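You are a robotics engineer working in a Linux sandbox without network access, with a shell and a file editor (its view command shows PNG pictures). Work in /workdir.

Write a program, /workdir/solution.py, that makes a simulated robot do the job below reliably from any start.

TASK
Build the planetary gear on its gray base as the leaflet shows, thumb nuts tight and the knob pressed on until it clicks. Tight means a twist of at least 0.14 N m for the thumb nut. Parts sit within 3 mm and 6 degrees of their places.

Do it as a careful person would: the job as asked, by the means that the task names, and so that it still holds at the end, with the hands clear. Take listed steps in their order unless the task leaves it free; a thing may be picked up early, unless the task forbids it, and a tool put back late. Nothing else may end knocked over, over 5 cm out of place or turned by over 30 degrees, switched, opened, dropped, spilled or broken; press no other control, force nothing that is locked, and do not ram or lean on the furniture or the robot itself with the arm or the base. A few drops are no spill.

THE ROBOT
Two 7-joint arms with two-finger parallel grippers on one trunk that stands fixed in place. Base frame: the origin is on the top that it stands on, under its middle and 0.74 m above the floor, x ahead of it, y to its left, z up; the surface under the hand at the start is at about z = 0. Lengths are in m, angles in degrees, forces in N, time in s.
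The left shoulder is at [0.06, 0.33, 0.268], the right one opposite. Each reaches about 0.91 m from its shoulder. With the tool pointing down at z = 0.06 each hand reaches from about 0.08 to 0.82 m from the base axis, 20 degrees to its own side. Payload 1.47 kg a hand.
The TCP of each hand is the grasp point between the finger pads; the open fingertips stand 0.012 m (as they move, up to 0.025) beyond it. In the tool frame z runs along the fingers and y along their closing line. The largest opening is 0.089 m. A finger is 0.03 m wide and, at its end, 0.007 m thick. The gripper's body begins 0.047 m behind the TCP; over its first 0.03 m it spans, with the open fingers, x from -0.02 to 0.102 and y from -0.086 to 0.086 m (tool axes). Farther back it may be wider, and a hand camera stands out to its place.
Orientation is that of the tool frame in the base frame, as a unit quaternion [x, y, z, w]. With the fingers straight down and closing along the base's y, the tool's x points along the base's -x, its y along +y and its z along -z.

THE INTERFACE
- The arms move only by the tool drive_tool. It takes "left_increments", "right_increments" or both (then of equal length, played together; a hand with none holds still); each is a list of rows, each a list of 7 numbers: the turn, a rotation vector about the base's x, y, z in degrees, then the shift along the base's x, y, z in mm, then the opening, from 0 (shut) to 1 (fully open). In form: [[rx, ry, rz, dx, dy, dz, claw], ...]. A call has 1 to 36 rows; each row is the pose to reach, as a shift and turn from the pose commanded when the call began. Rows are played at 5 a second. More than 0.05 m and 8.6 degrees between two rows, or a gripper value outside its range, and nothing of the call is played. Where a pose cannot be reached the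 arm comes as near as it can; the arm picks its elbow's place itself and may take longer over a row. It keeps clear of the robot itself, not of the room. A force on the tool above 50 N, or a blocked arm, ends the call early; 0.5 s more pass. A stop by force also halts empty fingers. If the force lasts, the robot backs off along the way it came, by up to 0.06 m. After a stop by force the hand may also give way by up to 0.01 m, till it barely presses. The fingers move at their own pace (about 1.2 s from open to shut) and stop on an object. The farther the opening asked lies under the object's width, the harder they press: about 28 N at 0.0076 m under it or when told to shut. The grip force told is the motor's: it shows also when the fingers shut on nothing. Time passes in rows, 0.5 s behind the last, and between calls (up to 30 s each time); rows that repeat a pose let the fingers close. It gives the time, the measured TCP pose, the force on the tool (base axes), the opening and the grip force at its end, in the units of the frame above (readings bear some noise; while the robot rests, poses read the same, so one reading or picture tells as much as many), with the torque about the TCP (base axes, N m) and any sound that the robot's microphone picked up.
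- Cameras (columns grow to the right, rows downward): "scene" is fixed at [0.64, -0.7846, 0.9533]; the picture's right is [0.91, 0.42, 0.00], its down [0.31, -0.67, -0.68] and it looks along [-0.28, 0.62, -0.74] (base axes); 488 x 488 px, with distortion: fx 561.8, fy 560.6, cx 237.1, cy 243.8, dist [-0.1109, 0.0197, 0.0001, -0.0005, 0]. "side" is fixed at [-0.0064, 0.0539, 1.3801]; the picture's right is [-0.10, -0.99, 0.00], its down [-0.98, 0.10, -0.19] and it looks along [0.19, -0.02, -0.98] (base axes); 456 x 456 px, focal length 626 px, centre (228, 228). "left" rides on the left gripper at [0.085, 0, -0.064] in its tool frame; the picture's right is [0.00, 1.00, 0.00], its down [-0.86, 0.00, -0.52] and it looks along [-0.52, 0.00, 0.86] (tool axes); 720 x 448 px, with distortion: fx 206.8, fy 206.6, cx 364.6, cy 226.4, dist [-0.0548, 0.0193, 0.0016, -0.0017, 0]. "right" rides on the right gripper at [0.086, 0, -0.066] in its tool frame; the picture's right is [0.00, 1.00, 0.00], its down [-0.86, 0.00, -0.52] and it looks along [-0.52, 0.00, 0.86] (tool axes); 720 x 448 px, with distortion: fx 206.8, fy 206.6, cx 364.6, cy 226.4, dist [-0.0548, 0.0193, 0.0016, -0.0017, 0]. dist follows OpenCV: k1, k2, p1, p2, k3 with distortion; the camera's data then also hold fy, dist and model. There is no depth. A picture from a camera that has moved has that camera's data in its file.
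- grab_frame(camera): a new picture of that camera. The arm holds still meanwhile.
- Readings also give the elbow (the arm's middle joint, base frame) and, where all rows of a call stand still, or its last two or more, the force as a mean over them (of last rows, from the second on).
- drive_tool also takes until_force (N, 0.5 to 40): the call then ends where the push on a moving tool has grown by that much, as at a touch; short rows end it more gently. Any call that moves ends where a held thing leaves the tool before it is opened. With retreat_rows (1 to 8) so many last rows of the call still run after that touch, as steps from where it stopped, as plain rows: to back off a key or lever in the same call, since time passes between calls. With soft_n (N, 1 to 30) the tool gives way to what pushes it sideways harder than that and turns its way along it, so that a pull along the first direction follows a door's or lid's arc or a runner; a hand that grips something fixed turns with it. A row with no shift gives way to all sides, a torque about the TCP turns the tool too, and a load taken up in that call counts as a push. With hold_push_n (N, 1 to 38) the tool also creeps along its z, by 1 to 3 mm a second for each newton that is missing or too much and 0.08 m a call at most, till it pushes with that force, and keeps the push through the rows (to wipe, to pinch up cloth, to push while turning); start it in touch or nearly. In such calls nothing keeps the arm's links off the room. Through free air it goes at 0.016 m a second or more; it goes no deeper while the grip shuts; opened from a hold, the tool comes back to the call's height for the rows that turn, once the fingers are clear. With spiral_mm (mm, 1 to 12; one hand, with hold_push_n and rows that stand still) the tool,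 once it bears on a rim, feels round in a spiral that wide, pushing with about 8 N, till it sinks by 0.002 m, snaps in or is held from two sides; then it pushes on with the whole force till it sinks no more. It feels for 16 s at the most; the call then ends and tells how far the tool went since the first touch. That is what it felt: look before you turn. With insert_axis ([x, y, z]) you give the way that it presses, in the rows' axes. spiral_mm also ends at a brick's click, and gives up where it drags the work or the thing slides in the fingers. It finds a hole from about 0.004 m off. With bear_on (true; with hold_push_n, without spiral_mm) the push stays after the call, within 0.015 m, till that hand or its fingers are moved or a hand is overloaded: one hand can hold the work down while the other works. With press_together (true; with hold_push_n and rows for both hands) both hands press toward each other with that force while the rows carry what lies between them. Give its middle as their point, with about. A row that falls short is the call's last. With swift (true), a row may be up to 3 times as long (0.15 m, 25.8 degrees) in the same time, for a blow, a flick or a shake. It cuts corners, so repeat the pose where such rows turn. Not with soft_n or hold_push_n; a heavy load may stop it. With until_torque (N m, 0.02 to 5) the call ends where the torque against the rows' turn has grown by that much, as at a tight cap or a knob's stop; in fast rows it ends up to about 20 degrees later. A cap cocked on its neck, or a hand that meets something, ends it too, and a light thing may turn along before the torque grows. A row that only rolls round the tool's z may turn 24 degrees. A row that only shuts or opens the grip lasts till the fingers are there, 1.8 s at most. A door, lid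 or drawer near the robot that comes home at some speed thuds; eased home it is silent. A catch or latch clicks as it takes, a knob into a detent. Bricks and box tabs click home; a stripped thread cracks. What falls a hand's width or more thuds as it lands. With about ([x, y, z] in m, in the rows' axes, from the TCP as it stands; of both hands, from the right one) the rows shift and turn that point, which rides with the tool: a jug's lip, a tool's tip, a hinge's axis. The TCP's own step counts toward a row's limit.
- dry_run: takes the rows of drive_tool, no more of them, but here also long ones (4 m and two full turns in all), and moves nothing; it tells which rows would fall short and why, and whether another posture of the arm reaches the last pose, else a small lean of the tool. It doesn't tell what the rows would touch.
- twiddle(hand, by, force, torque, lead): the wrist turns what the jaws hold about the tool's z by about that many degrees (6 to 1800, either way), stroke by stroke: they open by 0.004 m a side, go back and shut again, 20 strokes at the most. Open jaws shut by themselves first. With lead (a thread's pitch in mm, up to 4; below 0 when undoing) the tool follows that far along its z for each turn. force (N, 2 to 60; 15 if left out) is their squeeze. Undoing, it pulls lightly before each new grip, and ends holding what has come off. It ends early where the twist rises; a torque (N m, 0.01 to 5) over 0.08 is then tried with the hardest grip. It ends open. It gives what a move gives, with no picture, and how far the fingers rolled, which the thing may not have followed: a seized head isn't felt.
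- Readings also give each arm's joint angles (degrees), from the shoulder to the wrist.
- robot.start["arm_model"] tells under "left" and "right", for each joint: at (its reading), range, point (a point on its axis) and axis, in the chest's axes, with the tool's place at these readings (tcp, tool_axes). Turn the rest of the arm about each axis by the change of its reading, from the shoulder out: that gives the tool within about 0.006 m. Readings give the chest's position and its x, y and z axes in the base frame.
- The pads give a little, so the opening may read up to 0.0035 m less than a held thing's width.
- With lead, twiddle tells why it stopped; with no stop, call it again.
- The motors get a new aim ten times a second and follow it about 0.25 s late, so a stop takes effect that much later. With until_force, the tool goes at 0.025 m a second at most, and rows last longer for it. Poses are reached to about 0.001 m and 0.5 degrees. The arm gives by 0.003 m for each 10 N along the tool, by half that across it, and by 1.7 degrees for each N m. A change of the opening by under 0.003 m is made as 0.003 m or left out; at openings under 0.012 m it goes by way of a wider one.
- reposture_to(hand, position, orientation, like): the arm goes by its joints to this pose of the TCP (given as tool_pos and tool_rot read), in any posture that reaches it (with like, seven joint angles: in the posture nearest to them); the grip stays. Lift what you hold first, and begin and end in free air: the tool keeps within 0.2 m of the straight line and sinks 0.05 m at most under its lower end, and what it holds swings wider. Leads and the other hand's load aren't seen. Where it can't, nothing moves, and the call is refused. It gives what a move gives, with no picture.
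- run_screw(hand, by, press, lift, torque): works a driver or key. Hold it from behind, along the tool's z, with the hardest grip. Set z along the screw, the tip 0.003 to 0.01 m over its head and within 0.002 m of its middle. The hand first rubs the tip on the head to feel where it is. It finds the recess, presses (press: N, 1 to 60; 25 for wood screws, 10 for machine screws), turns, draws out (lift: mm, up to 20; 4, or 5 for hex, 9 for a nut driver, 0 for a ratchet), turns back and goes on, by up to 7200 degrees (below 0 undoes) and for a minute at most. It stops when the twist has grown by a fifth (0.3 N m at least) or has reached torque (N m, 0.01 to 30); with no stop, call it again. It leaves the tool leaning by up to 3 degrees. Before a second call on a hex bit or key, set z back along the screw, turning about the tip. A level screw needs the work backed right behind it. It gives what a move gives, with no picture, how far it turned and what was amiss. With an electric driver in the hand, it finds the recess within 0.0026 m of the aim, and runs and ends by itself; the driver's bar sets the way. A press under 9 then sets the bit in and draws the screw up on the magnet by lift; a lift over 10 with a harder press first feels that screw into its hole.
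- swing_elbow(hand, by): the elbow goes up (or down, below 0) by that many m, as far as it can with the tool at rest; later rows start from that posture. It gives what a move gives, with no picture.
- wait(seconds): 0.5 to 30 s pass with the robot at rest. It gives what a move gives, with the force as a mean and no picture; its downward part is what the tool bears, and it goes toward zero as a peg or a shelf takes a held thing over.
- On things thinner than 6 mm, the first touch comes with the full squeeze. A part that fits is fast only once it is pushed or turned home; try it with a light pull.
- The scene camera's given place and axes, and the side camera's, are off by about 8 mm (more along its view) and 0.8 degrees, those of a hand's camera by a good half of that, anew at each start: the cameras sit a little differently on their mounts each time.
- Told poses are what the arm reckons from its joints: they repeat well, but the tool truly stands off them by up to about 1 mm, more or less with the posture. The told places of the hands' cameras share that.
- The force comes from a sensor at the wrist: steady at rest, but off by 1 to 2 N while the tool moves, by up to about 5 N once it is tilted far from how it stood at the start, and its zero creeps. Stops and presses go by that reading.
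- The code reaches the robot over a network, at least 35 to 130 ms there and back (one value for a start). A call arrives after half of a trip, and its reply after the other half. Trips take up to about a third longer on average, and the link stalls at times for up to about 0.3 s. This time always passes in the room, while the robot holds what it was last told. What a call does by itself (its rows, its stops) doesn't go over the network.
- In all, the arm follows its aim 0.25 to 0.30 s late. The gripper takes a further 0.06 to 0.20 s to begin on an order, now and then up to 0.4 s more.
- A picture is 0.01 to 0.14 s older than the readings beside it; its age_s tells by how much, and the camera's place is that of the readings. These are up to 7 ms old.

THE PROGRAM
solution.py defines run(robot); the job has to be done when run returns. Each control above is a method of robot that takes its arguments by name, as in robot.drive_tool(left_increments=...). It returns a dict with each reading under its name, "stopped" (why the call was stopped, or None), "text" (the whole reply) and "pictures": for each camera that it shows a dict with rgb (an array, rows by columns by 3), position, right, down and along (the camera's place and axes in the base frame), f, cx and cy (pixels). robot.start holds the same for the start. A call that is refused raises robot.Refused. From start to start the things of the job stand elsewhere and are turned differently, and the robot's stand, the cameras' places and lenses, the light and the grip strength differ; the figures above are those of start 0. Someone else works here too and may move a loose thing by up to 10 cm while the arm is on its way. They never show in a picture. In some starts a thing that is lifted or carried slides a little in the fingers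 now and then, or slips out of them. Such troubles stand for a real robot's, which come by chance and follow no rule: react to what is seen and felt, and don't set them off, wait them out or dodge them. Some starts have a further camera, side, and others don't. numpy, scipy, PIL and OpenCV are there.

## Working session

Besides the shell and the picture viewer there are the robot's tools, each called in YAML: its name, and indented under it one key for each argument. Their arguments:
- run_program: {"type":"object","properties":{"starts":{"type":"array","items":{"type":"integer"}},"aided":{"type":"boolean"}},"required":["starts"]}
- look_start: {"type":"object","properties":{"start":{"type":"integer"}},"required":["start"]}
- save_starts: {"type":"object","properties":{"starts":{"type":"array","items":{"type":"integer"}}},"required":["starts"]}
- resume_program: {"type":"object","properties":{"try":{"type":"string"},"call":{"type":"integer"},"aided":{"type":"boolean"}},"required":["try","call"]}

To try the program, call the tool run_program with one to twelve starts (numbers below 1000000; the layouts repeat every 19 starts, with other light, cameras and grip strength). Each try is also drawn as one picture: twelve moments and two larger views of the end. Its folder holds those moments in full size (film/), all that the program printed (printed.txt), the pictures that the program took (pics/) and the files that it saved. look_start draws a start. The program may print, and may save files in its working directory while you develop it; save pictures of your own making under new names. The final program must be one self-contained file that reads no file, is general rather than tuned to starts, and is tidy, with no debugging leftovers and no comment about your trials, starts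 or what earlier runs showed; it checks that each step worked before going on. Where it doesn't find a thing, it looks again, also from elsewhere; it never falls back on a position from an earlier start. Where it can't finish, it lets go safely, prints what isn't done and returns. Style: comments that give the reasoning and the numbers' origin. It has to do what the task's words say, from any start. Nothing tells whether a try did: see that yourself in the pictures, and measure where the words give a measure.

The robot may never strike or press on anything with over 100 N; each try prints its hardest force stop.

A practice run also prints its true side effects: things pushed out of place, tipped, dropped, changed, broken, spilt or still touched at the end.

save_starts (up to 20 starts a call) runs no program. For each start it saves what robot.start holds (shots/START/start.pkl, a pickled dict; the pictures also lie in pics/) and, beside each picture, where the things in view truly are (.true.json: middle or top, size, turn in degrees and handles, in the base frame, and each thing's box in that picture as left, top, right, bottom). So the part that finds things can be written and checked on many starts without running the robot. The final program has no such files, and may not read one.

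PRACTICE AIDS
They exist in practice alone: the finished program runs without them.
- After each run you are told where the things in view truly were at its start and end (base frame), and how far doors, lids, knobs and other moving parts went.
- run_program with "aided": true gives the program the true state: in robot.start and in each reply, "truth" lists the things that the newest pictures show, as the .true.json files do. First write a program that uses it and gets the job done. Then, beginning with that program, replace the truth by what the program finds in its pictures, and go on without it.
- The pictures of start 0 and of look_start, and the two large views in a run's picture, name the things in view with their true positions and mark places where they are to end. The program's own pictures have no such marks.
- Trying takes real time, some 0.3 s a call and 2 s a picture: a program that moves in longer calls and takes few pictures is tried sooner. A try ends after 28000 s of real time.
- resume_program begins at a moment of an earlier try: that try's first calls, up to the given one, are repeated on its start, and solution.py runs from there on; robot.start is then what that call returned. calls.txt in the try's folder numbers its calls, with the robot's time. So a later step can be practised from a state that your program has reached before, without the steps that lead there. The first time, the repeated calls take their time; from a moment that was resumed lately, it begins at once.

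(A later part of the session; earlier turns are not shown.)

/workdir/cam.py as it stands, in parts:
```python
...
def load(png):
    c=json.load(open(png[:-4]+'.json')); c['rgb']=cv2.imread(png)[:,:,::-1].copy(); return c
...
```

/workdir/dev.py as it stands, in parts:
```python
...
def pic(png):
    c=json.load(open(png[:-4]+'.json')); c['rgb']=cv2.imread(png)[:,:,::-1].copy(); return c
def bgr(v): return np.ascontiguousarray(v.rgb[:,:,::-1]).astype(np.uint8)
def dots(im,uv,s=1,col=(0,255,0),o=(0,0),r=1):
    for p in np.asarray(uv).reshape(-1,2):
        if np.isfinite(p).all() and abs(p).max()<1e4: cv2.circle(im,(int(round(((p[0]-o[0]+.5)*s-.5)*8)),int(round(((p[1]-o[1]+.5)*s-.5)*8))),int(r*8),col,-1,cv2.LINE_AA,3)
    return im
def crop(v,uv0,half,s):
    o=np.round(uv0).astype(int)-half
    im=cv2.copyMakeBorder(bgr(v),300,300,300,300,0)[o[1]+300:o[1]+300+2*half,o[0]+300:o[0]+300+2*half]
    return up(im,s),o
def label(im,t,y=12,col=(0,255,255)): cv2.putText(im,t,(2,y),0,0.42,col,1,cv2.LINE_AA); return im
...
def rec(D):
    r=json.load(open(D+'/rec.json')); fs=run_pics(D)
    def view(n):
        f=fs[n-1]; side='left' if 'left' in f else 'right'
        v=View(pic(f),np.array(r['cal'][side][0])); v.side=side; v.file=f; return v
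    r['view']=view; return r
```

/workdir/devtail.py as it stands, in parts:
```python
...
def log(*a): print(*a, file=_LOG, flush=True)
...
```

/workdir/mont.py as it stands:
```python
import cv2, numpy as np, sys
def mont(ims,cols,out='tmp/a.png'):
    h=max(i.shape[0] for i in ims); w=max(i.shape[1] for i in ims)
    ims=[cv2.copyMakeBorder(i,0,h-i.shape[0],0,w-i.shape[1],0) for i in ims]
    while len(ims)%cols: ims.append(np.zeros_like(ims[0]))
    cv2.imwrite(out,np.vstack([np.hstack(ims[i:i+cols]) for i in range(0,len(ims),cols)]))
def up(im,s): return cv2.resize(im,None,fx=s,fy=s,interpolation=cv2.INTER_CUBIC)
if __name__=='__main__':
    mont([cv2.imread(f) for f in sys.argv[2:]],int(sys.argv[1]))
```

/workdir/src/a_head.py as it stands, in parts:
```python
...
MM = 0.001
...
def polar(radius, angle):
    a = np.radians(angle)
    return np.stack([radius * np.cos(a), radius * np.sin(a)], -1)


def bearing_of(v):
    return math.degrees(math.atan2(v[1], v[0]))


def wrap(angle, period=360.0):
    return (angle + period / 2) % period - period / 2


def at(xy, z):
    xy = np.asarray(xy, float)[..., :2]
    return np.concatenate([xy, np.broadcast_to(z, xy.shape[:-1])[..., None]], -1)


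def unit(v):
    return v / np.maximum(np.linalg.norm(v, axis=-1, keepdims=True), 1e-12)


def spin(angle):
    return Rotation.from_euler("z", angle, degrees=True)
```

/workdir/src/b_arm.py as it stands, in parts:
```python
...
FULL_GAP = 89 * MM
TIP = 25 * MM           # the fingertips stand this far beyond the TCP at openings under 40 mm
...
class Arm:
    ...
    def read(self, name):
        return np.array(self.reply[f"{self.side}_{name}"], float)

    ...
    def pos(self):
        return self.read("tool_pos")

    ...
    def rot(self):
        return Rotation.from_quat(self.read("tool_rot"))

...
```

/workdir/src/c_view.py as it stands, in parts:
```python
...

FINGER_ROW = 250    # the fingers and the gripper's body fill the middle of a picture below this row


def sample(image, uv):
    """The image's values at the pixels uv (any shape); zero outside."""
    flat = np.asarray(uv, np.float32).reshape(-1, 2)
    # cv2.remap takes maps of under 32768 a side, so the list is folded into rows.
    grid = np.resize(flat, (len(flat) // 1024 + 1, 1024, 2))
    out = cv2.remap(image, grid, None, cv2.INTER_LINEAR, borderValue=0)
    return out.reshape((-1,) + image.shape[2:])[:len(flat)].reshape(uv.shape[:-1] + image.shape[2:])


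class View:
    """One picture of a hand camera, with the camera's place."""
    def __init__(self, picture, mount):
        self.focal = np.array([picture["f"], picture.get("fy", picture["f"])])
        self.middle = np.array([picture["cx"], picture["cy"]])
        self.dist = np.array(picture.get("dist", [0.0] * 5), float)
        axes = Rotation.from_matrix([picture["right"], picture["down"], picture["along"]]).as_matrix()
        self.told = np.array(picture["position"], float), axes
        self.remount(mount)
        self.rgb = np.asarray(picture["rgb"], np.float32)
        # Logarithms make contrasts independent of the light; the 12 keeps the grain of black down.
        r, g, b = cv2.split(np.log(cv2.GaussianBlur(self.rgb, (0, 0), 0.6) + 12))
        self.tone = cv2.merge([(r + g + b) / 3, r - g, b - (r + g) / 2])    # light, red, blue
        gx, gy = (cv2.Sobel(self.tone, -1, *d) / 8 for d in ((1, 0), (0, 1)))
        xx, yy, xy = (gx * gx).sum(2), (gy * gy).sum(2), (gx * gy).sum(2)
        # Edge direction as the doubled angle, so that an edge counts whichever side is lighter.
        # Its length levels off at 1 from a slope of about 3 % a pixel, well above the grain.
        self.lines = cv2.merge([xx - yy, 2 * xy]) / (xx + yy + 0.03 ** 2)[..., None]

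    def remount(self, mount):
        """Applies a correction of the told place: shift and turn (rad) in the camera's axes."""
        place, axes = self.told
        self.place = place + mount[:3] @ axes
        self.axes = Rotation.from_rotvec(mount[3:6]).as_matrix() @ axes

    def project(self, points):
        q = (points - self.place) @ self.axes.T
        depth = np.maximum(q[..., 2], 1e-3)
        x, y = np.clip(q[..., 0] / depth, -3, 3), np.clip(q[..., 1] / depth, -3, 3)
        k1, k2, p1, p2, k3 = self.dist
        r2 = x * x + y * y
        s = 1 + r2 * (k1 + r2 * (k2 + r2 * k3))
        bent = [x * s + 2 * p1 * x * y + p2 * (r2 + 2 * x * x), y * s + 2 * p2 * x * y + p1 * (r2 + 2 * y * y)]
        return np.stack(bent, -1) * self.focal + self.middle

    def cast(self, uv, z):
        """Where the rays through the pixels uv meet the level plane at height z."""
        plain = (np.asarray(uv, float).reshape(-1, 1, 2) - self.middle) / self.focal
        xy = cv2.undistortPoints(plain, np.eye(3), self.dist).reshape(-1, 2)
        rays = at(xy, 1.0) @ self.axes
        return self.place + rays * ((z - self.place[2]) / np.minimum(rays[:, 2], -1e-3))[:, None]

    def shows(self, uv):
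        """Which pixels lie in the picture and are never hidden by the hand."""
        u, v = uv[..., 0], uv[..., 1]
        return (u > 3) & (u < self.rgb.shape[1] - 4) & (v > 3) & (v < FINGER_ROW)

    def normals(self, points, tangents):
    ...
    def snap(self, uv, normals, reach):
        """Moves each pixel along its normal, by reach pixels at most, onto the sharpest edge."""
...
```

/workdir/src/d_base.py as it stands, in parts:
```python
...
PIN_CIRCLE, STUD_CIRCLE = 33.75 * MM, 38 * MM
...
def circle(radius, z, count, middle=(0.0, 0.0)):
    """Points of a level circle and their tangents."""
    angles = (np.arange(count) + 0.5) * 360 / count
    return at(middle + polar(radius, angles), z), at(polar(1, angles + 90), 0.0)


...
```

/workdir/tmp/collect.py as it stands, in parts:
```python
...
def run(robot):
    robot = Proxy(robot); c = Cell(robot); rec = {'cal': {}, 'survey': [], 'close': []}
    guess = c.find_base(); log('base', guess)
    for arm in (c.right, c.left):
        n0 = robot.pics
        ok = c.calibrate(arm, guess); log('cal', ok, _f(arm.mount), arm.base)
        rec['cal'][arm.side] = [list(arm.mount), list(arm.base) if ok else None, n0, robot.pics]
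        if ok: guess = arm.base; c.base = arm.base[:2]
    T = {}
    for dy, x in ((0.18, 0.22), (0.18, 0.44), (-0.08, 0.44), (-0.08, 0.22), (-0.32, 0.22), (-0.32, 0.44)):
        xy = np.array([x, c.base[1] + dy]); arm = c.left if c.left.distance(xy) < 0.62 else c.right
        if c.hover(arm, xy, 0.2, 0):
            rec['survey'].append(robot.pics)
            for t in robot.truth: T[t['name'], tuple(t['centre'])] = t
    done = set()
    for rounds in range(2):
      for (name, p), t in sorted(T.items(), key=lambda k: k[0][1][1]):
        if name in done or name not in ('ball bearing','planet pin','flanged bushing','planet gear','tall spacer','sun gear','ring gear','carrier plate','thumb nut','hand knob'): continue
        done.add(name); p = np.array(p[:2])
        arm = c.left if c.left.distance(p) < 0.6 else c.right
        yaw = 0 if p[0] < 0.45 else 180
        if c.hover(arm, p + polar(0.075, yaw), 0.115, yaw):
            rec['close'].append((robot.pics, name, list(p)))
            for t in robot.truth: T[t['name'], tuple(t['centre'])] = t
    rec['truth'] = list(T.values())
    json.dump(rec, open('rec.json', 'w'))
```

View /workdir/tmp/a.png

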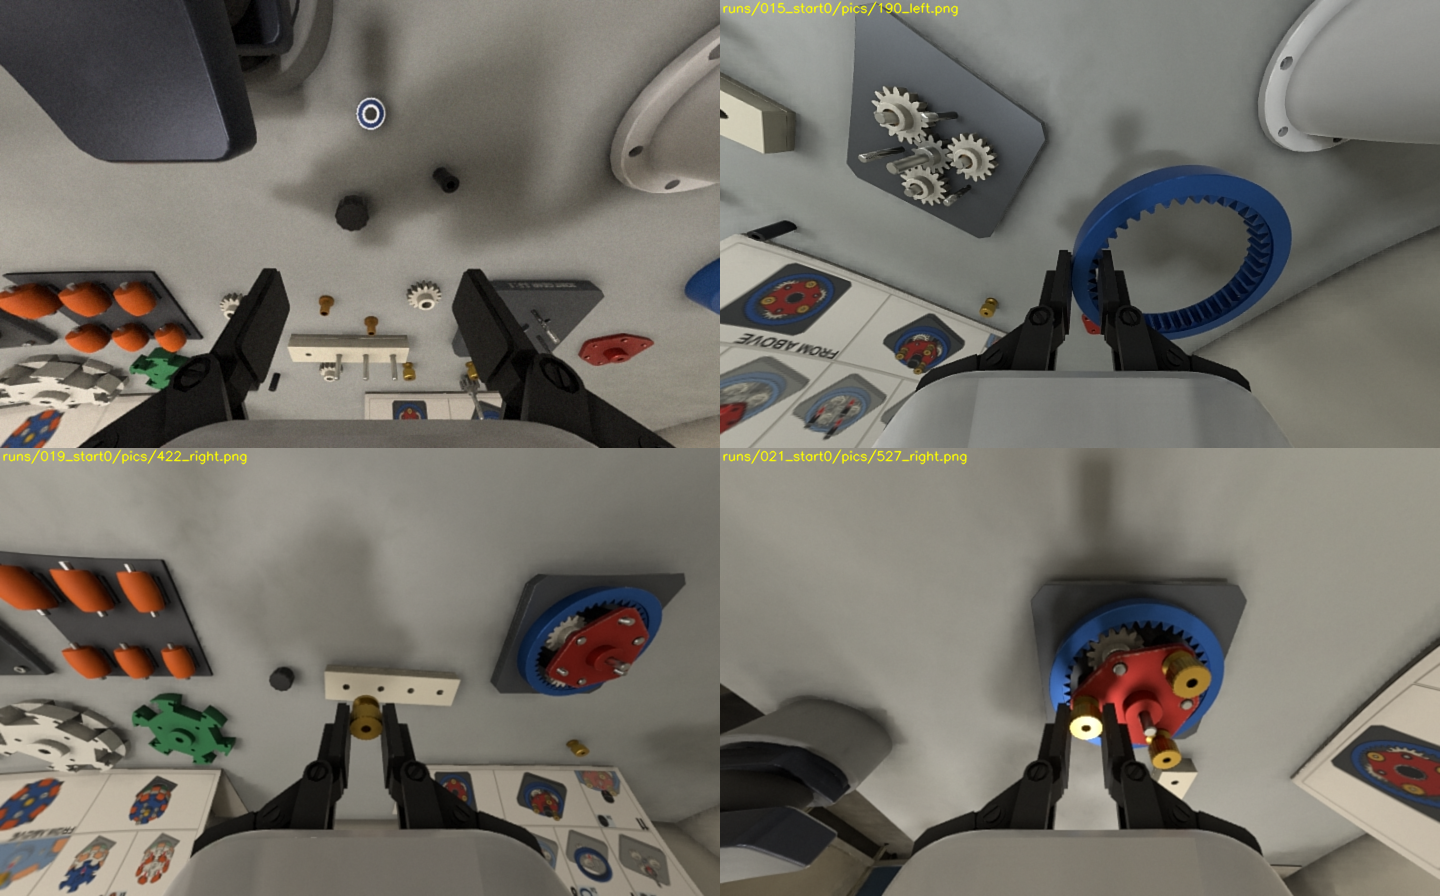

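```bash
cd /workdir; python3 -c "
from dev import *
for s in range(19):
    st=pickle.load(open('shots/%d/start.pkl'%s,'rb')); o=[]
    for side in ('left','right'):
        p=st['pictures'][side]; R=Rotation.from_quat(st[side+'_tool_rot'])
        o.append('%s %s f%.0f %s c%.0f,%.0f'%(np.round(R.inv().apply(np.array(p['position'])-st[side+'_tool_pos'])*1000),np.round(R.inv().apply(p['along']),2),p['f'],p['rgb'].shape[:2],p['cx'],p['cy']))
    print(s,*o)
print(p.keys())
for D in sorted(glob.glob('runs/02[23]*')):
    r=json.load(open(D+'/rec.json')); print(D[5:],[np.round(np.array(r['cal'][s][0])*1000,0).tolist() for s in ('left','right')])
"
```

```text
0 [ 83.   0. -63.] [-0.52  0.    0.86] f207 (448, 720) c365,226 [ 86.   1. -66.] [-0.52  0.    0.86] f207 (448, 720) c365,226
1 [ 88.  -1. -66.] [-0.52 -0.    0.86] f207 (448, 720) c365,226 [ 86.  -0. -66.] [-0.52 -0.    0.86] f207 (448, 720) c365,226
2 [ 86.   2. -66.] [-0.52 -0.    0.86] f207 (448, 720) c365,226 [ 87.   0. -67.] [-0.52 -0.    0.86] f207 (448, 720) c365,226
3 [ 88.   1. -66.] [-0.52 -0.    0.86] f207 (448, 720) c365,226 [ 87.  -0. -66.] [-0.52  0.    0.86] f207 (448, 720) c365,226
4 [ 86.   1. -66.] [-0.52 -0.    0.86] f207 (448, 720) c365,226 [ 86.   0. -66.] [-0.52 -0.    0.86] f207 (448, 720) c365,226
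5 [ 85.  -0. -66.] [-0.52  0.    0.86] f207 (448, 720) c365,226 [ 86.   0. -66.] [-0.52  0.    0.86] f207 (448, 720) c365,226
6 [ 88.   1. -66.] [-0.52  0.    0.86] f207 (448, 720) c365,226 [ 87.  -1. -66.] [-0.52  0.    0.86] f207 (448, 720) c365,226
7 [ 86.   1. -66.] [-0.52 -0.    0.86] f207 (448, 720) c365,226 [ 87.   0. -66.] [-0.52  0.    0.86] f207 (448, 720) c365,226
8 [ 86.   1. -66.] [-0.52  0.    0.86] f207 (448, 720) c365,226 [ 87.   0. -66.] [-0.52  0.    0.86] f207 (448, 720) c365,226
9 [ 88.   1. -66.] [-0.52 -0.    0.86] f207 (448, 720) c365,226 [ 87.  -1. -67.] [-0.52 -0.    0.86] f207 (448, 720) c365,226
10 [ 88.  -1. -66.] [-0.52  0.    0.86] f207 (448, 720) c365,226 [ 87.  -1. -66.] [-0.52  0.    0.86] f207 (448, 720) c365,226
11 [ 85.  -1. -66.] [-0.52  0.    0.86] f207 (448, 720) c365,226 [ 86.   0. -66.] [-0.52  0.    0.86] f207 (448, 720) c365,226
12 [ 86.  -2. -66.] [-0.52 -0.    0.86] f207 (448, 720) c365,226 [ 86.  -0. -66.] [-0.52 -0.    0.86] f207 (448, 720) c365,226
13 [ 88.   1. -66.] [-0.52  0.    0.86] f207 (448, 720) c365,226 [ 87.  -0. -67.] [-0.52 -0.    0.86] f207 (448, 720) c365,226
14 [ 88.  -0. -66.] [-0.52  0.    0.86] f207 (448, 720) c365,226 [ 86.  -0. -66.] [-0.52  0.    0.86] f207 (448, 720) c365,226
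15 [ 88.  -0. -66.] [-0.52 -0.    0.86] f207 (448, 720) c365,226 [ 86.  -0. -66.] [-0.52 -0.    0.86] f207 (448, 720) c365,226
16 [ 87.  -1. -66.] [-0.52  0.    0.86] f207 (448, 720) c365,226 [ 86.  -1. -66.] [-0.52  0.    0.86] f207 (448, 720) c365,226
17 [ 88.   1. -66.] [-0.52 -0.    0.86] f207 (448, 720) c365,226 [ 87.  -1. -66.] [-0.52  0.    0.86] f207 (448, 720) c365,226
18 [ 88.   1. -66.] [-0.52  0.    0.86] f207 (448, 720) c365,226 [ 87.  -0. -66.] [-0.52  0.    0.86] f207 (448, 720) c365,226
dict_keys(['position', 'right', 'down', 'along', 'f', 'cx', 'cy', 'fy', 'dist', 'model', 'age_s', 'rgb'])
022_start2 [[-1.0, 1.0, -2.0, 7.0, -7.0, -1.0], [-2.0, -2.0, 2.0, 8.0, 1.0, -1.0]]
022_start4 [[-1.0, -1.0, 4.0, 2.0, -8.0, -5.0], [-1.0, -4.0, -7.0, -0.0, 0.0, 8.0]]
022_start6 [[1.0, 2.0, -3.0, -6.0, -3.0, 1.0], [0.0, -1.0, -6.0, -4.0, -13.0, 1.0]]
022_start9 [[4.0, 1.0, -2.0, 1.0, -0.0, 2.0], [-4.0, 1.0, -5.0, -5.0, 6.0, -6.0]]
023_start20 [[1.0, 5.0, 2.0, 6.0, 7.0, 10.0], [1.0, 6.0, -4.0, 1.0, -3.0, 14.0]]
023_start22 [[-0.0, -0.0, -10.0, 0.0, -1.0, 9.0], [-0.0, -1.0, 1.0, 8.0, -0.0, 6.0]]
023_start24 [[-3.0, 2.0, 4.0, 7.0, 2.0, 4.0], [4.0, 0.0, 4.0, -2.0, -0.0, -10.0]]
023_start25 [[-1.0, 1.0, -5.0, 8.0, -2.0, 9.0], [1.0, -1.0, -2.0, 7.0, -4.0, 1.0]]
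023_start26 [[0.0, 2.0, -2.0, 4.0, 7.0, -1.0], [1.0, 2.0, -4.0, -0.0, -16.0, 7.0]]
023_start27 [[3.0, -0.0, -9.0, 3.0, 3.0, 5.0], [2.0, 5.0, 0.0, -1.0, -7.0, 5.0]]
023_start30 [[-3.0, 2.0, -1.0, -1.0, 5.0, 7.0], [-2.0, -2.0, 6.0, 14.0, -7.0, -2.0]]
023_start37 [[2.0, 2.0, 7.0, 9.0, -4.0, 6.0], [-5.0, 3.0, -2.0, -1.0, 2.0, -2.0]]
```

```bash
cd /workdir; python3 - <<'EOF'
import re
p='src/c_view.py'; s=open(p).read()
s=s.replace('''FINGER_ROW = 250    # the fingers and the gripper's body fill the middle of a picture below this row


''','''FINGER_ROW, BODY_ROW = 250, 350     # the fingers show below the first row, the gripper's body below the second


''')
s=s.replace('''        self.lines = cv2.merge([xx - yy, 2 * xy]) / (xx + yy + 0.03 ** 2)[..., None]
''','''        self.lines = cv2.merge([xx - yy, 2 * xy]) / (xx + yy + 0.03 ** 2)[..., None]
        self.clear = np.zeros(xx.shape, np.uint8)
        self.clear[4:FINGER_ROW, 4:-4] = 1

    def spare_fingers(self, pos, rot, gap):
        """With a calibrated camera all of the picture can be used but the fingers themselves."""
        self.clear[4:BODY_ROW, 4:-4] = 1
        tip = np.interp(gap, [40 * MM, FULL_GAP], [TIP, 13 * MM]) / MM
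        # Pad and link of a finger, each as (half width, y beyond the gap, z) of its corners.
        pad = [(15.5, y, z) for y in (-0.5, 8) for z in (tip + 0.5, tip - 45)]
        link = [(12, 0, tip - 8), (12, 15, tip - 8), (17, 25, tip - 40), (17, 0, -45), (17, 75, -45)]
        for side in (-1, 1):
            for piece in (pad, link):
                corners = np.array([(k * x, side * (gap / MM / 2 + y), z) for x, y, z in piece for k in (-1, 1)])
                uv = self.project(pos + rot.apply(corners * MM))
                cv2.fillConvexPoly(self.clear, cv2.convexHull(np.round(uv).astype(np.int32)), 0)
''')
s=s.replace('''        """Which pixels lie in the picture and are never hidden by the hand."""
        u, v = uv[..., 0], uv[..., 1]
        return (u > 3) & (u < self.rgb.shape[1] - 4) & (v > 3) & (v < FINGER_ROW)
''','''        """Which pixels lie in the picture and aren't hidden by the hand."""
        return sample(self.clear, uv) > 0
''')
s=s.replace('''    flat = np.asarray(uv, np.float32).reshape(-1, 2)
    # cv2.remap takes maps of under 32768 a side, so the list is folded into rows.
    grid = np.resize(flat, (len(flat) // 1024 + 1, 1024, 2))
''','''    flat = np.asarray(uv, np.float32).reshape(-1, 2)
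    # cv2.remap takes maps of under 32768 a side, so the list is folded into rows.
    grid = np.zeros((len(flat) // 256 + 1, 256, 2), np.float32)
    grid.reshape(-1, 2)[:len(flat)] = flat
''')
open(p,'w').write(s)
EOF
cat > src/e_shape.py <<'EOF'


# ---------------------------------------------------------------------------------------------
# The parts' shapes
# ---------------------------------------------------------------------------------------------

class Tier:
    """An upright prism between two heights, in mm.

    It is round, or has so many lobes, given as (angle, radius) from the middle of a lobe to the
    middle of the gap beside it.
    """

    def __init__(self, low, high, outline, lobes=0):
        self.low, self.high, self.lobes = low * MM, high * MM, lobes
        if lobes:
            half = np.array(outline, float)
            one = np.r_[half[:0:-1] * [-1, 1], half[:-1]]
            corners = np.concatenate([polar(one[:, 1], one[:, 0] + k * 360 / lobes) for k in range(lobes)])
        else:
            corners = polar(outline, np.arange(0, 360, 2))
        self.corners = np.r_[corners, corners[:1]] * MM
        self.lengths = np.r_[0, np.cumsum(np.linalg.norm(np.diff(self.corners, axis=0), axis=1))]
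        xy = self.along(np.linspace(0, self.lengths[-1], 4000))
        self.radii = np.interp(np.arange(1441) / 4 - 180, np.degrees(np.arctan2(xy[:, 1], xy[:, 0])),
                               np.hypot(*xy.T), period=360)
        self.radius = self.radii.max()

    def along(self, lengths):
        return np.stack([np.interp(lengths, self.lengths, c) for c in self.corners.T], -1)

    def rims(self, spacing):
        count = round(self.lengths[-1] / spacing)
        lengths = (np.arange(count) + 0.5) * self.lengths[-1] / count
        xy, ahead = self.along(lengths), self.along(lengths + 0.2 * MM) - self.along(lengths - 0.2 * MM)
        return [(at(xy, z), at(unit(ahead), 0.0)) for z in (self.low, self.high)]

    def limbs(self, eye, spacing):
        """The two upright lines where the sight from the eye grazes the prism."""
        away, z = np.hypot(*eye[:2]), np.arange(self.low + spacing / 2, self.high, spacing)
        if self.lobes or away < 2 * self.radius:
            return []
        half = math.degrees(math.acos(self.radius / away))
        return [(at(polar(self.radius, bearing_of(eye) + side * half + 0 * z), z), np.tile([0.0, 0, 1], (len(z), 1)))
                for side in (-1, 1)]

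    def holds(self, radius, angle, z, margin):
        edge = self.radii[(angle * 4 + 720.5).astype(int)] if self.lobes else self.radius
        return (radius < edge + margin) & (z > self.low - margin) & (z < self.high + margin)


def teeth(count, *flank):
    """A gear's outline for Tier, from the (radius, half width) of a tooth at its tip down to its root."""
    corners = [(math.degrees(math.asin(width / radius)), radius) for radius, width in flank]
    return [(0, flank[0][0]), *corners, (180 / count, flank[-1][0])], count


class Shape:
    """A kind of part, standing upright on its own origin.

    hollows are cut out of the tiers; marks are further circles (x, y, z, radius) that show on it.
    paint is a circle (radius, z) on which its colour shows, and colour the bounds of that colour
    against the table's, as (light, red, blue) in View.tone.
    """

    def __init__(self, name, tiers, hollows=(), marks=(), paint=None, colour=None):
        self.name, self.tiers, self.hollows, self.colour = name, tiers, hollows, colour
        self.radius, self.height = max(t.radius for t in tiers), max(t.high for t in tiers)
        self.period = 360 / (max(t.lobes for t in [*tiers, *hollows]) or 1)
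        self.spacing = float(np.clip(self.radius / 20, 0.8 * MM, 2 * MM))
        self.rims = [rim for t in [*tiers, *hollows] for rim in t.rims(self.spacing)]
        self.rims += [circle(r * MM, z * MM, round(6.3 * r * MM / self.spacing), np.array([x, y]) * MM)
                      for x, y, z, r in marks]
        self.paint = circle(paint[0] * MM, paint[1] * MM, 9)[0]
        self.sketches = {}

    def solid(self, points):
        where = np.hypot(points[..., 0], points[..., 1]), np.degrees(np.arctan2(points[..., 1], points[..., 0])), points[..., 2]
        return (np.any([t.holds(*where, -0.1 * MM) for t in self.tiers], 0)
                & ~np.any([t.holds(*where, 0.1 * MM) for t in self.hollows], 0))

    def edges(self, eye):
        """Points and tangents of the edges that an eye sees, all in the part's own frame."""
        points, tangents = map(np.concatenate, zip(*self.rims, *(
            limb for t in self.tiers for limb in t.limbs(eye, self.spacing))))
        steps = np.r_[0.8 * MM, np.arange(2 * MM, 20 * MM + 1.2 * self.height, 2 * MM)]
        seen = ~self.solid(points[:, None] + unit(eye - points)[:, None] * steps[:, None]).any(1)
        return points[seen], tangents[seen]


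def ring_of(radius, first, z, size):
    return [(*polar(radius / MM, first + k * 120), z, size) for k in range(3)]


# The sizes are measured in pictures and by the fingers' opening; the tooth counts are the leaflet's.
BEARING = Shape("bearing", [Tier(0, 11, 11)], [Tier(0, 11, 4)], [(0, 0, 11, 9.3), (0, 0, 11, 6)], (7.7, 11))
PIN = Shape("pin", [Tier(0, 46, 4)], paint=(2, 46))
BUSHING = Shape("bushing", [Tier(0, 4, 10), Tier(4, 20, 6)], [Tier(0, 20, 4.2)], paint=(8, 4))
PLANET = Shape("planet gear", [Tier(0, 12, *teeth(15, (20.6, 0.55), (18.75, 1.45), (17, 1.9), (15.7, 1.9))),
                               Tier(12, 20, 10)], [Tier(0, 20, 6.25)], paint=(13, 12))
SUN = Shape("sun gear", [Tier(0, 10, 4), Tier(10, 22, *teeth(12, (16.9, 0.55), (15, 1.45), (13.3, 1.9), (11.9, 1.9))),
                         Tier(22, 30, 8), Tier(30, 64, 4)], paint=(10, 22))
RING = Shape("ring gear", [Tier(0, 18, 66)],
             [Tier(0, 16, *teeth(42, (55.6, 1.0), (52.5, 2.3), (50, 3.1))), Tier(16, 18, 56)], paint=(61, 18))
SPACER = Shape("spacer", [Tier(0, 26, 7)], [Tier(0, 26, 3.4)], paint=(5, 26))
CARRIER = Shape("carrier", [Tier(0, 6, [(0, 43), (6, 42.8), (52, 48), (56, 49), (60, 49.3)], 3), Tier(6, 17, 13)],
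                [Tier(0, 17, 4.5)], ring_of(PIN_CIRCLE, 0, 6, 4.5) + ring_of(STUD_CIRCLE, 60, 6, 3.5), (22, 6))
NUT = Shape("thumb nut", [Tier(0, 3, 9.5), Tier(3, 10, 6), Tier(10, 22, 10.4)], [Tier(0, 22, 2.8)], paint=(7, 22))
KNOB = Shape("knob", [Tier(0, 22, [(0, 15), (6, 15), (11, 14), (15, 13.8)], 12)], paint=(8, 22))


class Thing:
    """A part with its pose: the middle of its underside, and its turn."""

    def __init__(self, shape, pos, rot, merit=0.0):
        self.shape, self.pos, self.rot, self.merit = shape, np.array(pos, float), rot, merit

    @property
    def yaw(self):
        return bearing_of(self.rot.apply([1, 0, 0]))

    def edges(self, view):
        """Its edges that show in a picture: points, their pixels and the normals there."""
        points, tangents = self.shape.edges(self.rot.inv().apply(view.place - self.pos))
        points = self.pos + self.rot.apply(points)
        uv, normals = view.normals(points, self.rot.apply(tangents))
        seen = view.shows(uv)
        return points[seen], uv[seen], normals[seen], seen.mean()
EOF
cat >> dev.py <<'EOF'
def hand_of(v,side=None):
    """tool pose from the told camera place (offline only)"""
    place,axes=v.told
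    y=axes[0]; a=axes[2]; d=axes[1]
    s,c=0.515,0.857
    z=c*a-s*d; x=np.cross(y,z); R=Rotation.from_matrix(np.array([x,y,z]).T)
    return place-R.apply([0.0865,0,-0.066]),R
def show(v,t,half=None,s=5,col=(0,255,0),txt=''):
    uv0=v.project(t.pos+t.rot.apply([0,0,t.shape.height/2])); d=np.linalg.norm(t.pos-v.place)
    half=half or int(1.25*207/d*max(t.shape.radius,t.shape.height*0.5)+6)
    im,o=crop(v,np.clip(uv0,0,[720,448]),half,s); dots(im,t.edges(v)[1],s,col,o,0.9); return label(im,txt)
EOF
python3 - <<'EOF'
import os; os.chdir('/workdir')
from dev import *
ims=[]
r=rec('runs/023_start24'); v=r['view'](r['close'][4][0]); v.spare_fingers(*hand_of(v),0.089); im=bgr(v); im[v.clear==0,1]+=60; ims.append(im)
for f,side,g in (('runs/015_start0/pics/190_left.png','left',0.017),('runs/019_start0/pics/422_right.png','right',0.0205)):
    v=View(pic(f),np.load('tmp/cal_%s.npy'%side)[:6]); v.spare_fingers(*hand_of(v),g); im=bgr(v); im[v.clear==0,1]+=60; ims.append(im)
mont([up(i[200:400,150:570],1.3) for i in ims],3)
for s in range(3):
    t=json.load(open('shots/%d/pics/000_side.true.json'%s)) if os.path.exists('shots/%d/pics/000_side.true.json'%s) else {'things':[]}
    print(sorted(set(x['name'] for x in t['things'])))
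EOF
```

```text
['ball bearing', 'carrier plate', 'flanged bushing', 'planet gear', 'planet pin', 'ring gear', 'sun gear', 'tall spacer']
['ball bearing', 'carrier plate', 'flanged bushing', 'planet gear', 'planet pin', 'ring gear', 'sun gear', 'tall spacer']
['ball bearing', 'carrier plate', 'flanged bushing', 'planet gear', 'planet pin', 'ring gear', 'sun gear', 'tall spacer']
```

View /workdir/tmp/a.png

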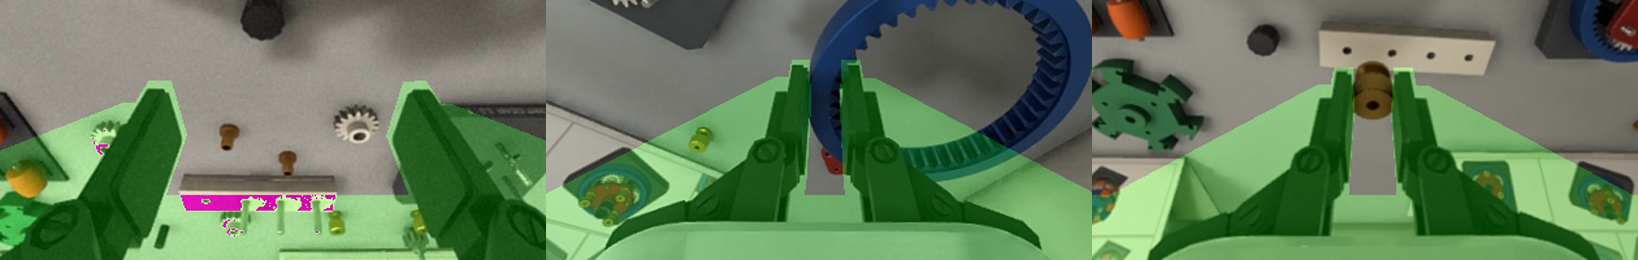

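```bash
cd /workdir; python3 - <<'EOF'
p='src/c_view.py'; s=open(p).read()
a=s.index("        # Pad and link of a finger"); b=s.index("                corners = np.array")
s=s[:a]+'''        # Pad, backing and link of a finger, each as (half width, y beyond the gap, z) of its corners.
        pad = [(15.5, y, z) for y in (-0.3, 8) for z in (tip + 0.5, tip - 45)]
        backing = [(9, 2, tip - 8), (9, 15, tip - 8), (13, 2, tip - 45), (13, 21, tip - 45)]
        link = [(13, 2, tip - 40), (13, 21, tip - 40), (17, 2, -50), (17, 66, -50)]
        for side in (-1, 1):
            for piece in (pad, backing, link):
'''+s[b:]
open(p,'w').write(s)
p='src/e_shape.py'; s=open(p).read()
s+='''
    def fit(self, views, freedoms, reaches=(2.5, 1.5, 1.2)):
        """Moves the part so that its edges meet those of the pictures, and scores the match.

        freedoms are the motions allowed, as rows of a shift and a turn (rad) about the part's
        origin; the length of each says how far off the pose may be that way. reaches are the
        distances, in pixels, over which an edge is sought in each round.
        """
        freedoms, moved = np.array(freedoms), np.zeros(len(freedoms))
        for reach in reaches:
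            slopes, misses = [np.zeros((0, len(freedoms)))], [np.zeros(0)]
            for view in views:
                points, uv, normals, _ = self.edges(view)
                if len(uv):
                    edge, met = view.snap(uv, normals, reach)
                    met &= view.agreement(edge, normals) > 0.2
                    shifts = freedoms[:, None, :3] + np.cross(freedoms[:, None, 3:], points - self.pos)
                    slopes.append(((view.project(points + 0.01 * shifts) - uv) * normals).sum(2).T[met] * 100)
                    misses.append(((edge - uv) * normals).sum(1)[met])
            slopes, misses, step = np.concatenate(slopes), np.concatenate(misses), 0 * moved
            for scale in (reach, reach / 2, reach / 3):     # stray edges count for less and less
                weighted = slopes.T / (1 + ((slopes @ step - misses) / scale) ** 2)
                step = np.linalg.solve(weighted @ slopes + np.eye(len(step)), weighted @ misses - moved)
            moved += step
            self.pos = self.pos + (step @ freedoms)[:3]
            self.rot = Rotation.from_rotvec((step @ freedoms)[3:]) * self.rot
        self.merit = self.score(views)
        return self

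    def score(self, views):
        """From 0 on bare ground to 1 where every edge shows."""
        agreement = np.concatenate([view.agreement(*self.edges(view)[1:3]) for view in views])
        return float(agreement.sum() / (len(agreement) + 5))


def shift(direction, size):
    return np.r_[np.asarray(direction, float) * size, 0, 0, 0]


def turn(axis, angle):
    return np.r_[0, 0, 0, np.asarray(axis, float) * math.radians(angle)]


X, Y, Z = np.eye(3)
ON_A_LEVEL = [shift(X, 3 * MM), shift(Y, 3 * MM), turn(Z, 5)]
'''
open(p,'w').write(s)
EOF
cat >> dev.py <<'EOF'
KIND={'ball bearing':BEARING,'planet pin':PIN,'flanged bushing':BUSHING,'planet gear':PLANET,'tall spacer':SPACER,'sun gear':SUN,'ring gear':RING,'carrier plate':CARRIER}
def cview(r,n):
    v=r['view'](n); v.spare_fingers(*hand_of(v),0.089); return v
def bestfit(v,sh,p,free=None):
    yaws=np.arange(0,sh.period,4 if sh.period<60 else 6)[:: 1 if sh.period<360 else 999] if sh.period>10 else np.arange(0,8.5,1.5)
    return max((Thing(sh,p,spin(y)).fit([v],free or ON_A_LEVEL,(3,2,1.5,1.2)) for y in yaws),key=lambda t:t.merit)
EOF
python3 - <<'EOF'
import os; os.chdir('/workdir')
from dev import *
ims=[]
r=rec('runs/023_start24')
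for n,name,p in r['close']:
    v=cview(r,n); sh=KIND[name]; t0=time.time(); t=bestfit(v,sh,at(p,0.006 if sh is PIN else 0))
    tr=[x for x in r['truth'] if x['centre'][:2]==p][0]
    print(name,np.round((t.pos[:2]-p)*1000,1),'yaw %.1f true %.1f'%(t.yaw,tr['yaw']%sh.period),'%.2f'%t.merit,'%.2fs'%(time.time()-t0))
    im=show(v,t,s=8 if sh.radius<0.03 else 4); ims.append(cv2.resize(im,(440,440),interpolation=cv2.INTER_AREA))
mont(ims,4)
EOF
```

```text
flanged bushing [0.1 0.7] yaw 0.0 true 167.0 0.81 0.01s
planet gear [0.3 0.7] yaw 12.5 true 13.0 0.83 0.05s
tall spacer [0. 1.] yaw 0.0 true 135.0 0.89 0.00s
planet pin [-1.  0.] yaw -0.0 true 270.0 0.62 0.00s
ball bearing [0.1 1.5] yaw 0.0 true 336.0 0.93 0.01s
sun gear [0.5 0.6] yaw 1.2 true 1.0 0.73 0.11s
carrier plate [ 0.3 -2. ] yaw 71.6 true 97.0 0.45 0.13s
ring gear [0.5 0.7] yaw 8.0 true 8.4 0.50 0.12s
```

View /workdir/tmp/a.png

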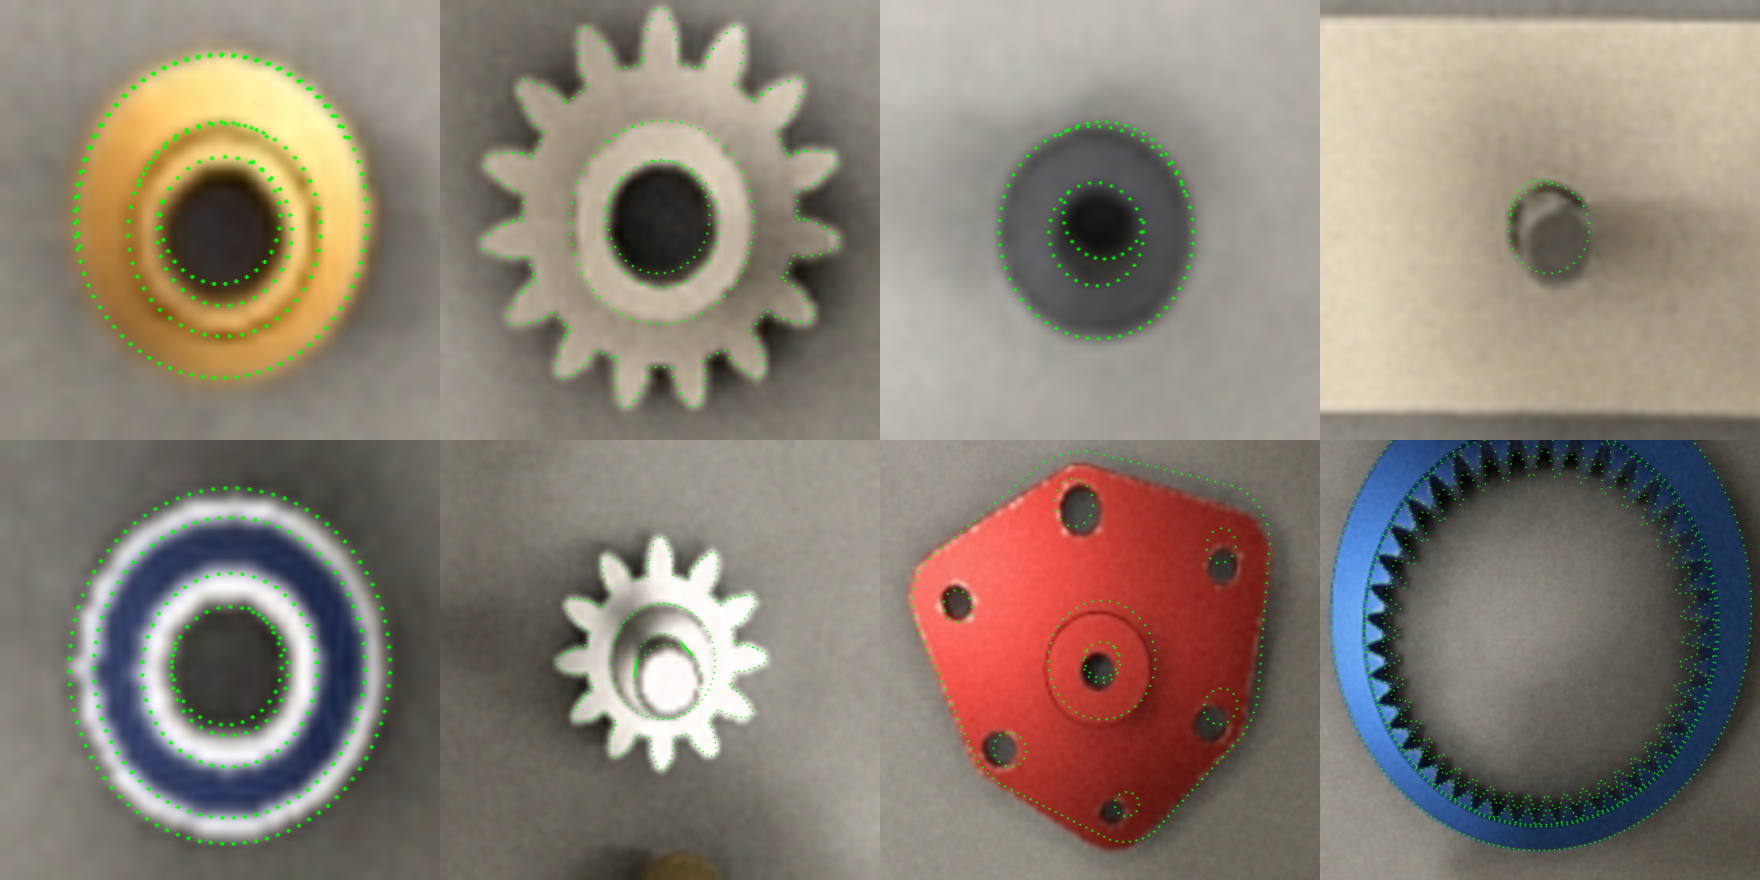

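```bash
cd /workdir; python3 - <<'EOF'
import os; os.chdir('/workdir')
from dev import *
def ortho(v,c,yaw,z,half,res):
    g=np.mgrid[-half:half:res,-half:half:res].transpose(1,2,0)[...,::-1]*MM*[1,-1]
    xy=c+g@spin(yaw).as_matrix()[:2,:2].T
    return sample(v.rgb,v.project(at(xy,z)))
ims=[];acc=[]
for D in sorted(glob.glob('runs/02[23]*'))[:12]:
    r=rec(D)
    for n,name,p in r['close']:
        if name=='carrier plate':
            v=cview(r,n); tr=[x for x in r['truth'] if x['centre'][:2]==p][0]
            # red silhouette on plane z=6
            o=ortho(v,np.array(p),0,0.006,60,0.2); red=np.log(o[...,0]+12)-np.log(o[...,1]+12)
            m=(red>0.5*(np.median(red[280:320,150:200])+red[0,0])).astype(np.uint8)
            cs,h=cv2.findContours(m,cv2.RETR_CCOMP,cv2.CHAIN_APPROX_NONE)
            holes=[(c[:,0].mean(0)*0.2-60)*[1,-1] for c,hh in zip(cs,h[0]) if hh[3]>=0 and 300<cv2.contourArea(c)<3000]
            ar=[2*np.sqrt(cv2.contourArea(c)/np.pi)*0.2 for c,hh in zip(cs,h[0]) if hh[3]>=0 and 300<cv2.contourArea(c)<3000]
            H=[(x,a) for x,a in zip(holes,ar) if np.hypot(*x)>20]
            if len(H)!=6: print(D,len(H)); continue
            c=np.mean([x for x,a in H],0); H.sort(key=lambda k:np.hypot(*(k[0]-c)))
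            yaw=np.degrees(np.angle(np.mean([np.exp(3j*np.radians(bearing_of(x-c))) for x,a in H[:3]])))/3
            print(D[5:],np.round(c,1),'yaw %.1f'%yaw,tr['yaw'],[('%.1f %.1f %.1f'%(np.hypot(*(x-c)),wrap(bearing_of(x-c)-yaw,60),a)) for x,a in H[::2]])
            out=max(cs,key=cv2.contourArea)[:,0]; out=(out*0.2-60)*[1,-1]-c
            a=np.abs(wrap(np.degrees(np.arctan2(out[:,1],out[:,0]))-yaw,120)); acc.append(np.c_[a,np.hypot(*out.T)])
acc=np.concatenate(acc)
print([(a,round(np.median(acc[np.abs(acc[:,0]-a)<0.5,1]),1)) for a in range(0,61,2)])
EOF
```

```text
022_start2 [3.2 0.7] yaw -13.7 -105.0 ['33.8 -0.3 8.9', '34.5 1.3 10.0', '38.2 -0.9 6.8']
runs/022_start4 5
022_start6 [ 0.1 -2.2] yaw -50.8 -141.0 ['33.3 0.1 9.1', '33.5 -0.4 8.2', '37.9 -0.0 7.0']
022_start9 [ 0.8 -1.4] yaw -40.1 -130.0 ['33.4 -0.0 8.3', '33.6 0.4 9.4', '38.0 0.0 6.0']
023_start20 [-4.6  2.5] yaw 36.6 66.0 ['33.9 0.6 9.1', '34.3 -0.7 8.7', '37.9 -0.3 7.0']
runs/023_start22 5
023_start24 [ 2.2 -2.6] yaw -52.4 -143.0 ['33.2 1.0 9.0', '33.6 -0.2 8.9', '37.8 -0.2 6.9']
023_start25 [ 3.3 -1.6] yaw -51.0 -141.0 ['33.5 0.1 9.4', '33.7 -0.5 7.9', '37.8 -0.1 7.1']
runs/023_start26 5
023_start27 [ 2.1 -2.2] yaw 56.2 -154.0 ['33.8 -0.2 8.5', '34.1 0.2 9.6', '38.1 0.3 6.8']
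023_start30 [ 2.7 -1.5] yaw -12.9 -104.0 ['33.7 -0.1 9.0', '34.5 1.0 9.5', '38.0 -0.7 7.0']
runs/023_start37 5
[(0, np.float64(41.9)), (2, np.float64(41.8)), (4, np.float64(41.6)), (6, np.float64(41.4)), (8, np.float64(41.1)), (10, np.float64(40.9)), (12, np.float64(40.7)), (14, np.float64(40.4)), (16, np.float64(40.3)), (18, np.float64(40.3)), (20, np.float64(40.2)), (22, np.float64(40.2)), (24, np.float64(40.5)), (26, np.float64(40.6)), (28, np.float64(40.8)), (30, np.float64(41.1)), (32, np.float64(41.3)), (34, np.float64(41.7)), (36, np.float64(41.9)), (38, np.float64(42.4)), (40, np.float64(43.0)), (42, np.float64(43.6)), (44, np.float64(44.2)), (46, np.float64(44.9)), (48, np.float64(45.7)), (50, np.float64(46.5)), (52, np.float64(47.3)), (54, np.float64(48.1)), (56, np.float64(48.9)), (58, np.float64(49.1)), (60, np.float64(49.1))]
```

```bash
cd /workdir; python3 - <<'EOF'
import os; os.chdir('/workdir')
from dev import *
ims=[]
cal={s:np.load('tmp/cal_%s.npy'%s)[:6] for s in ('left','right')}
def V(f): 
    v=View(pic(f),cal['left' if 'left' in f else 'right']); v.clear[:]=1; return v
# nut in hand, knob on the table, from the same picture
v=V('runs/019_start0/pics/422_right.png'); pos,R=hand_of(v)
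t=Thing(NUT,pos+[0,0,-0.025-0.014],spin(0)).fit([v],[shift(X,3*MM),shift(Y,3*MM),shift(Z,3*MM)],(3,2,1.5,1.2)); print(t.merit,(t.pos-pos)*1000); ims.append(show(v,t,s=8))
p=v.cast([[282,230]],0.011)[0]; t=bestfit(v,KNOB,at(p,0)); print(t.merit,t.pos); ims.append(show(v,t,s=12)); pk=t.pos
for f in sorted(glob.glob('runs/017_start0/pics/3[34]*.png')):
    v=V(f); p=v.cast([[365,105]],0.02)[0]
    uv=v.project(pk); sh=KNOB if np.hypot(*(uv-[365,105]))<30 else NUT
    t=max((bestfit(v,sh,at(p+[dx,dy,0],0)) for dx in (-.006,-.003,0,.003,.006) for dy in (-.003,0,.003)),key=lambda t:t.merit); print(f,sh.name,t.merit); 
    if t.merit>0.4: ims.append(show(v,t,s=10))
r=rec('runs/023_start24')
v=cview(r,r['survey'][5]); 
for u in ((510,190),(594,189)):
    t=bestfit(v,NUT,at(v.cast([u],0.011)[0],0)); print(t.merit); ims.append(show(v,t,s=10))
for x in [x for x in r['truth'] if x['name']=='planet pin'][:3:2]:
    t=bestfit(v,PIN,at(x['centre'],0.006)); ims.append(show(v,t,s=10))
mont([cv2.resize(im,(400,400),interpolation=cv2.INTER_AREA) for im in ims],4)
EOF
```

```text
0.6834473173616008 [ 2.43289742e+00 -2.79698143e-02 -4.12569347e+01]
0.62285416279408 [ 0.37064478 -0.28303066  0.        ]
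runs/017_start0/pics/330_right.png thumb nut 0.10761572800383798
runs/017_start0/pics/335_right.png knob 0.4758114785248149
runs/017_start0/pics/340_right.png thumb nut 0.30708357772747086
0.7683244227423295
0.6679474617619656
```

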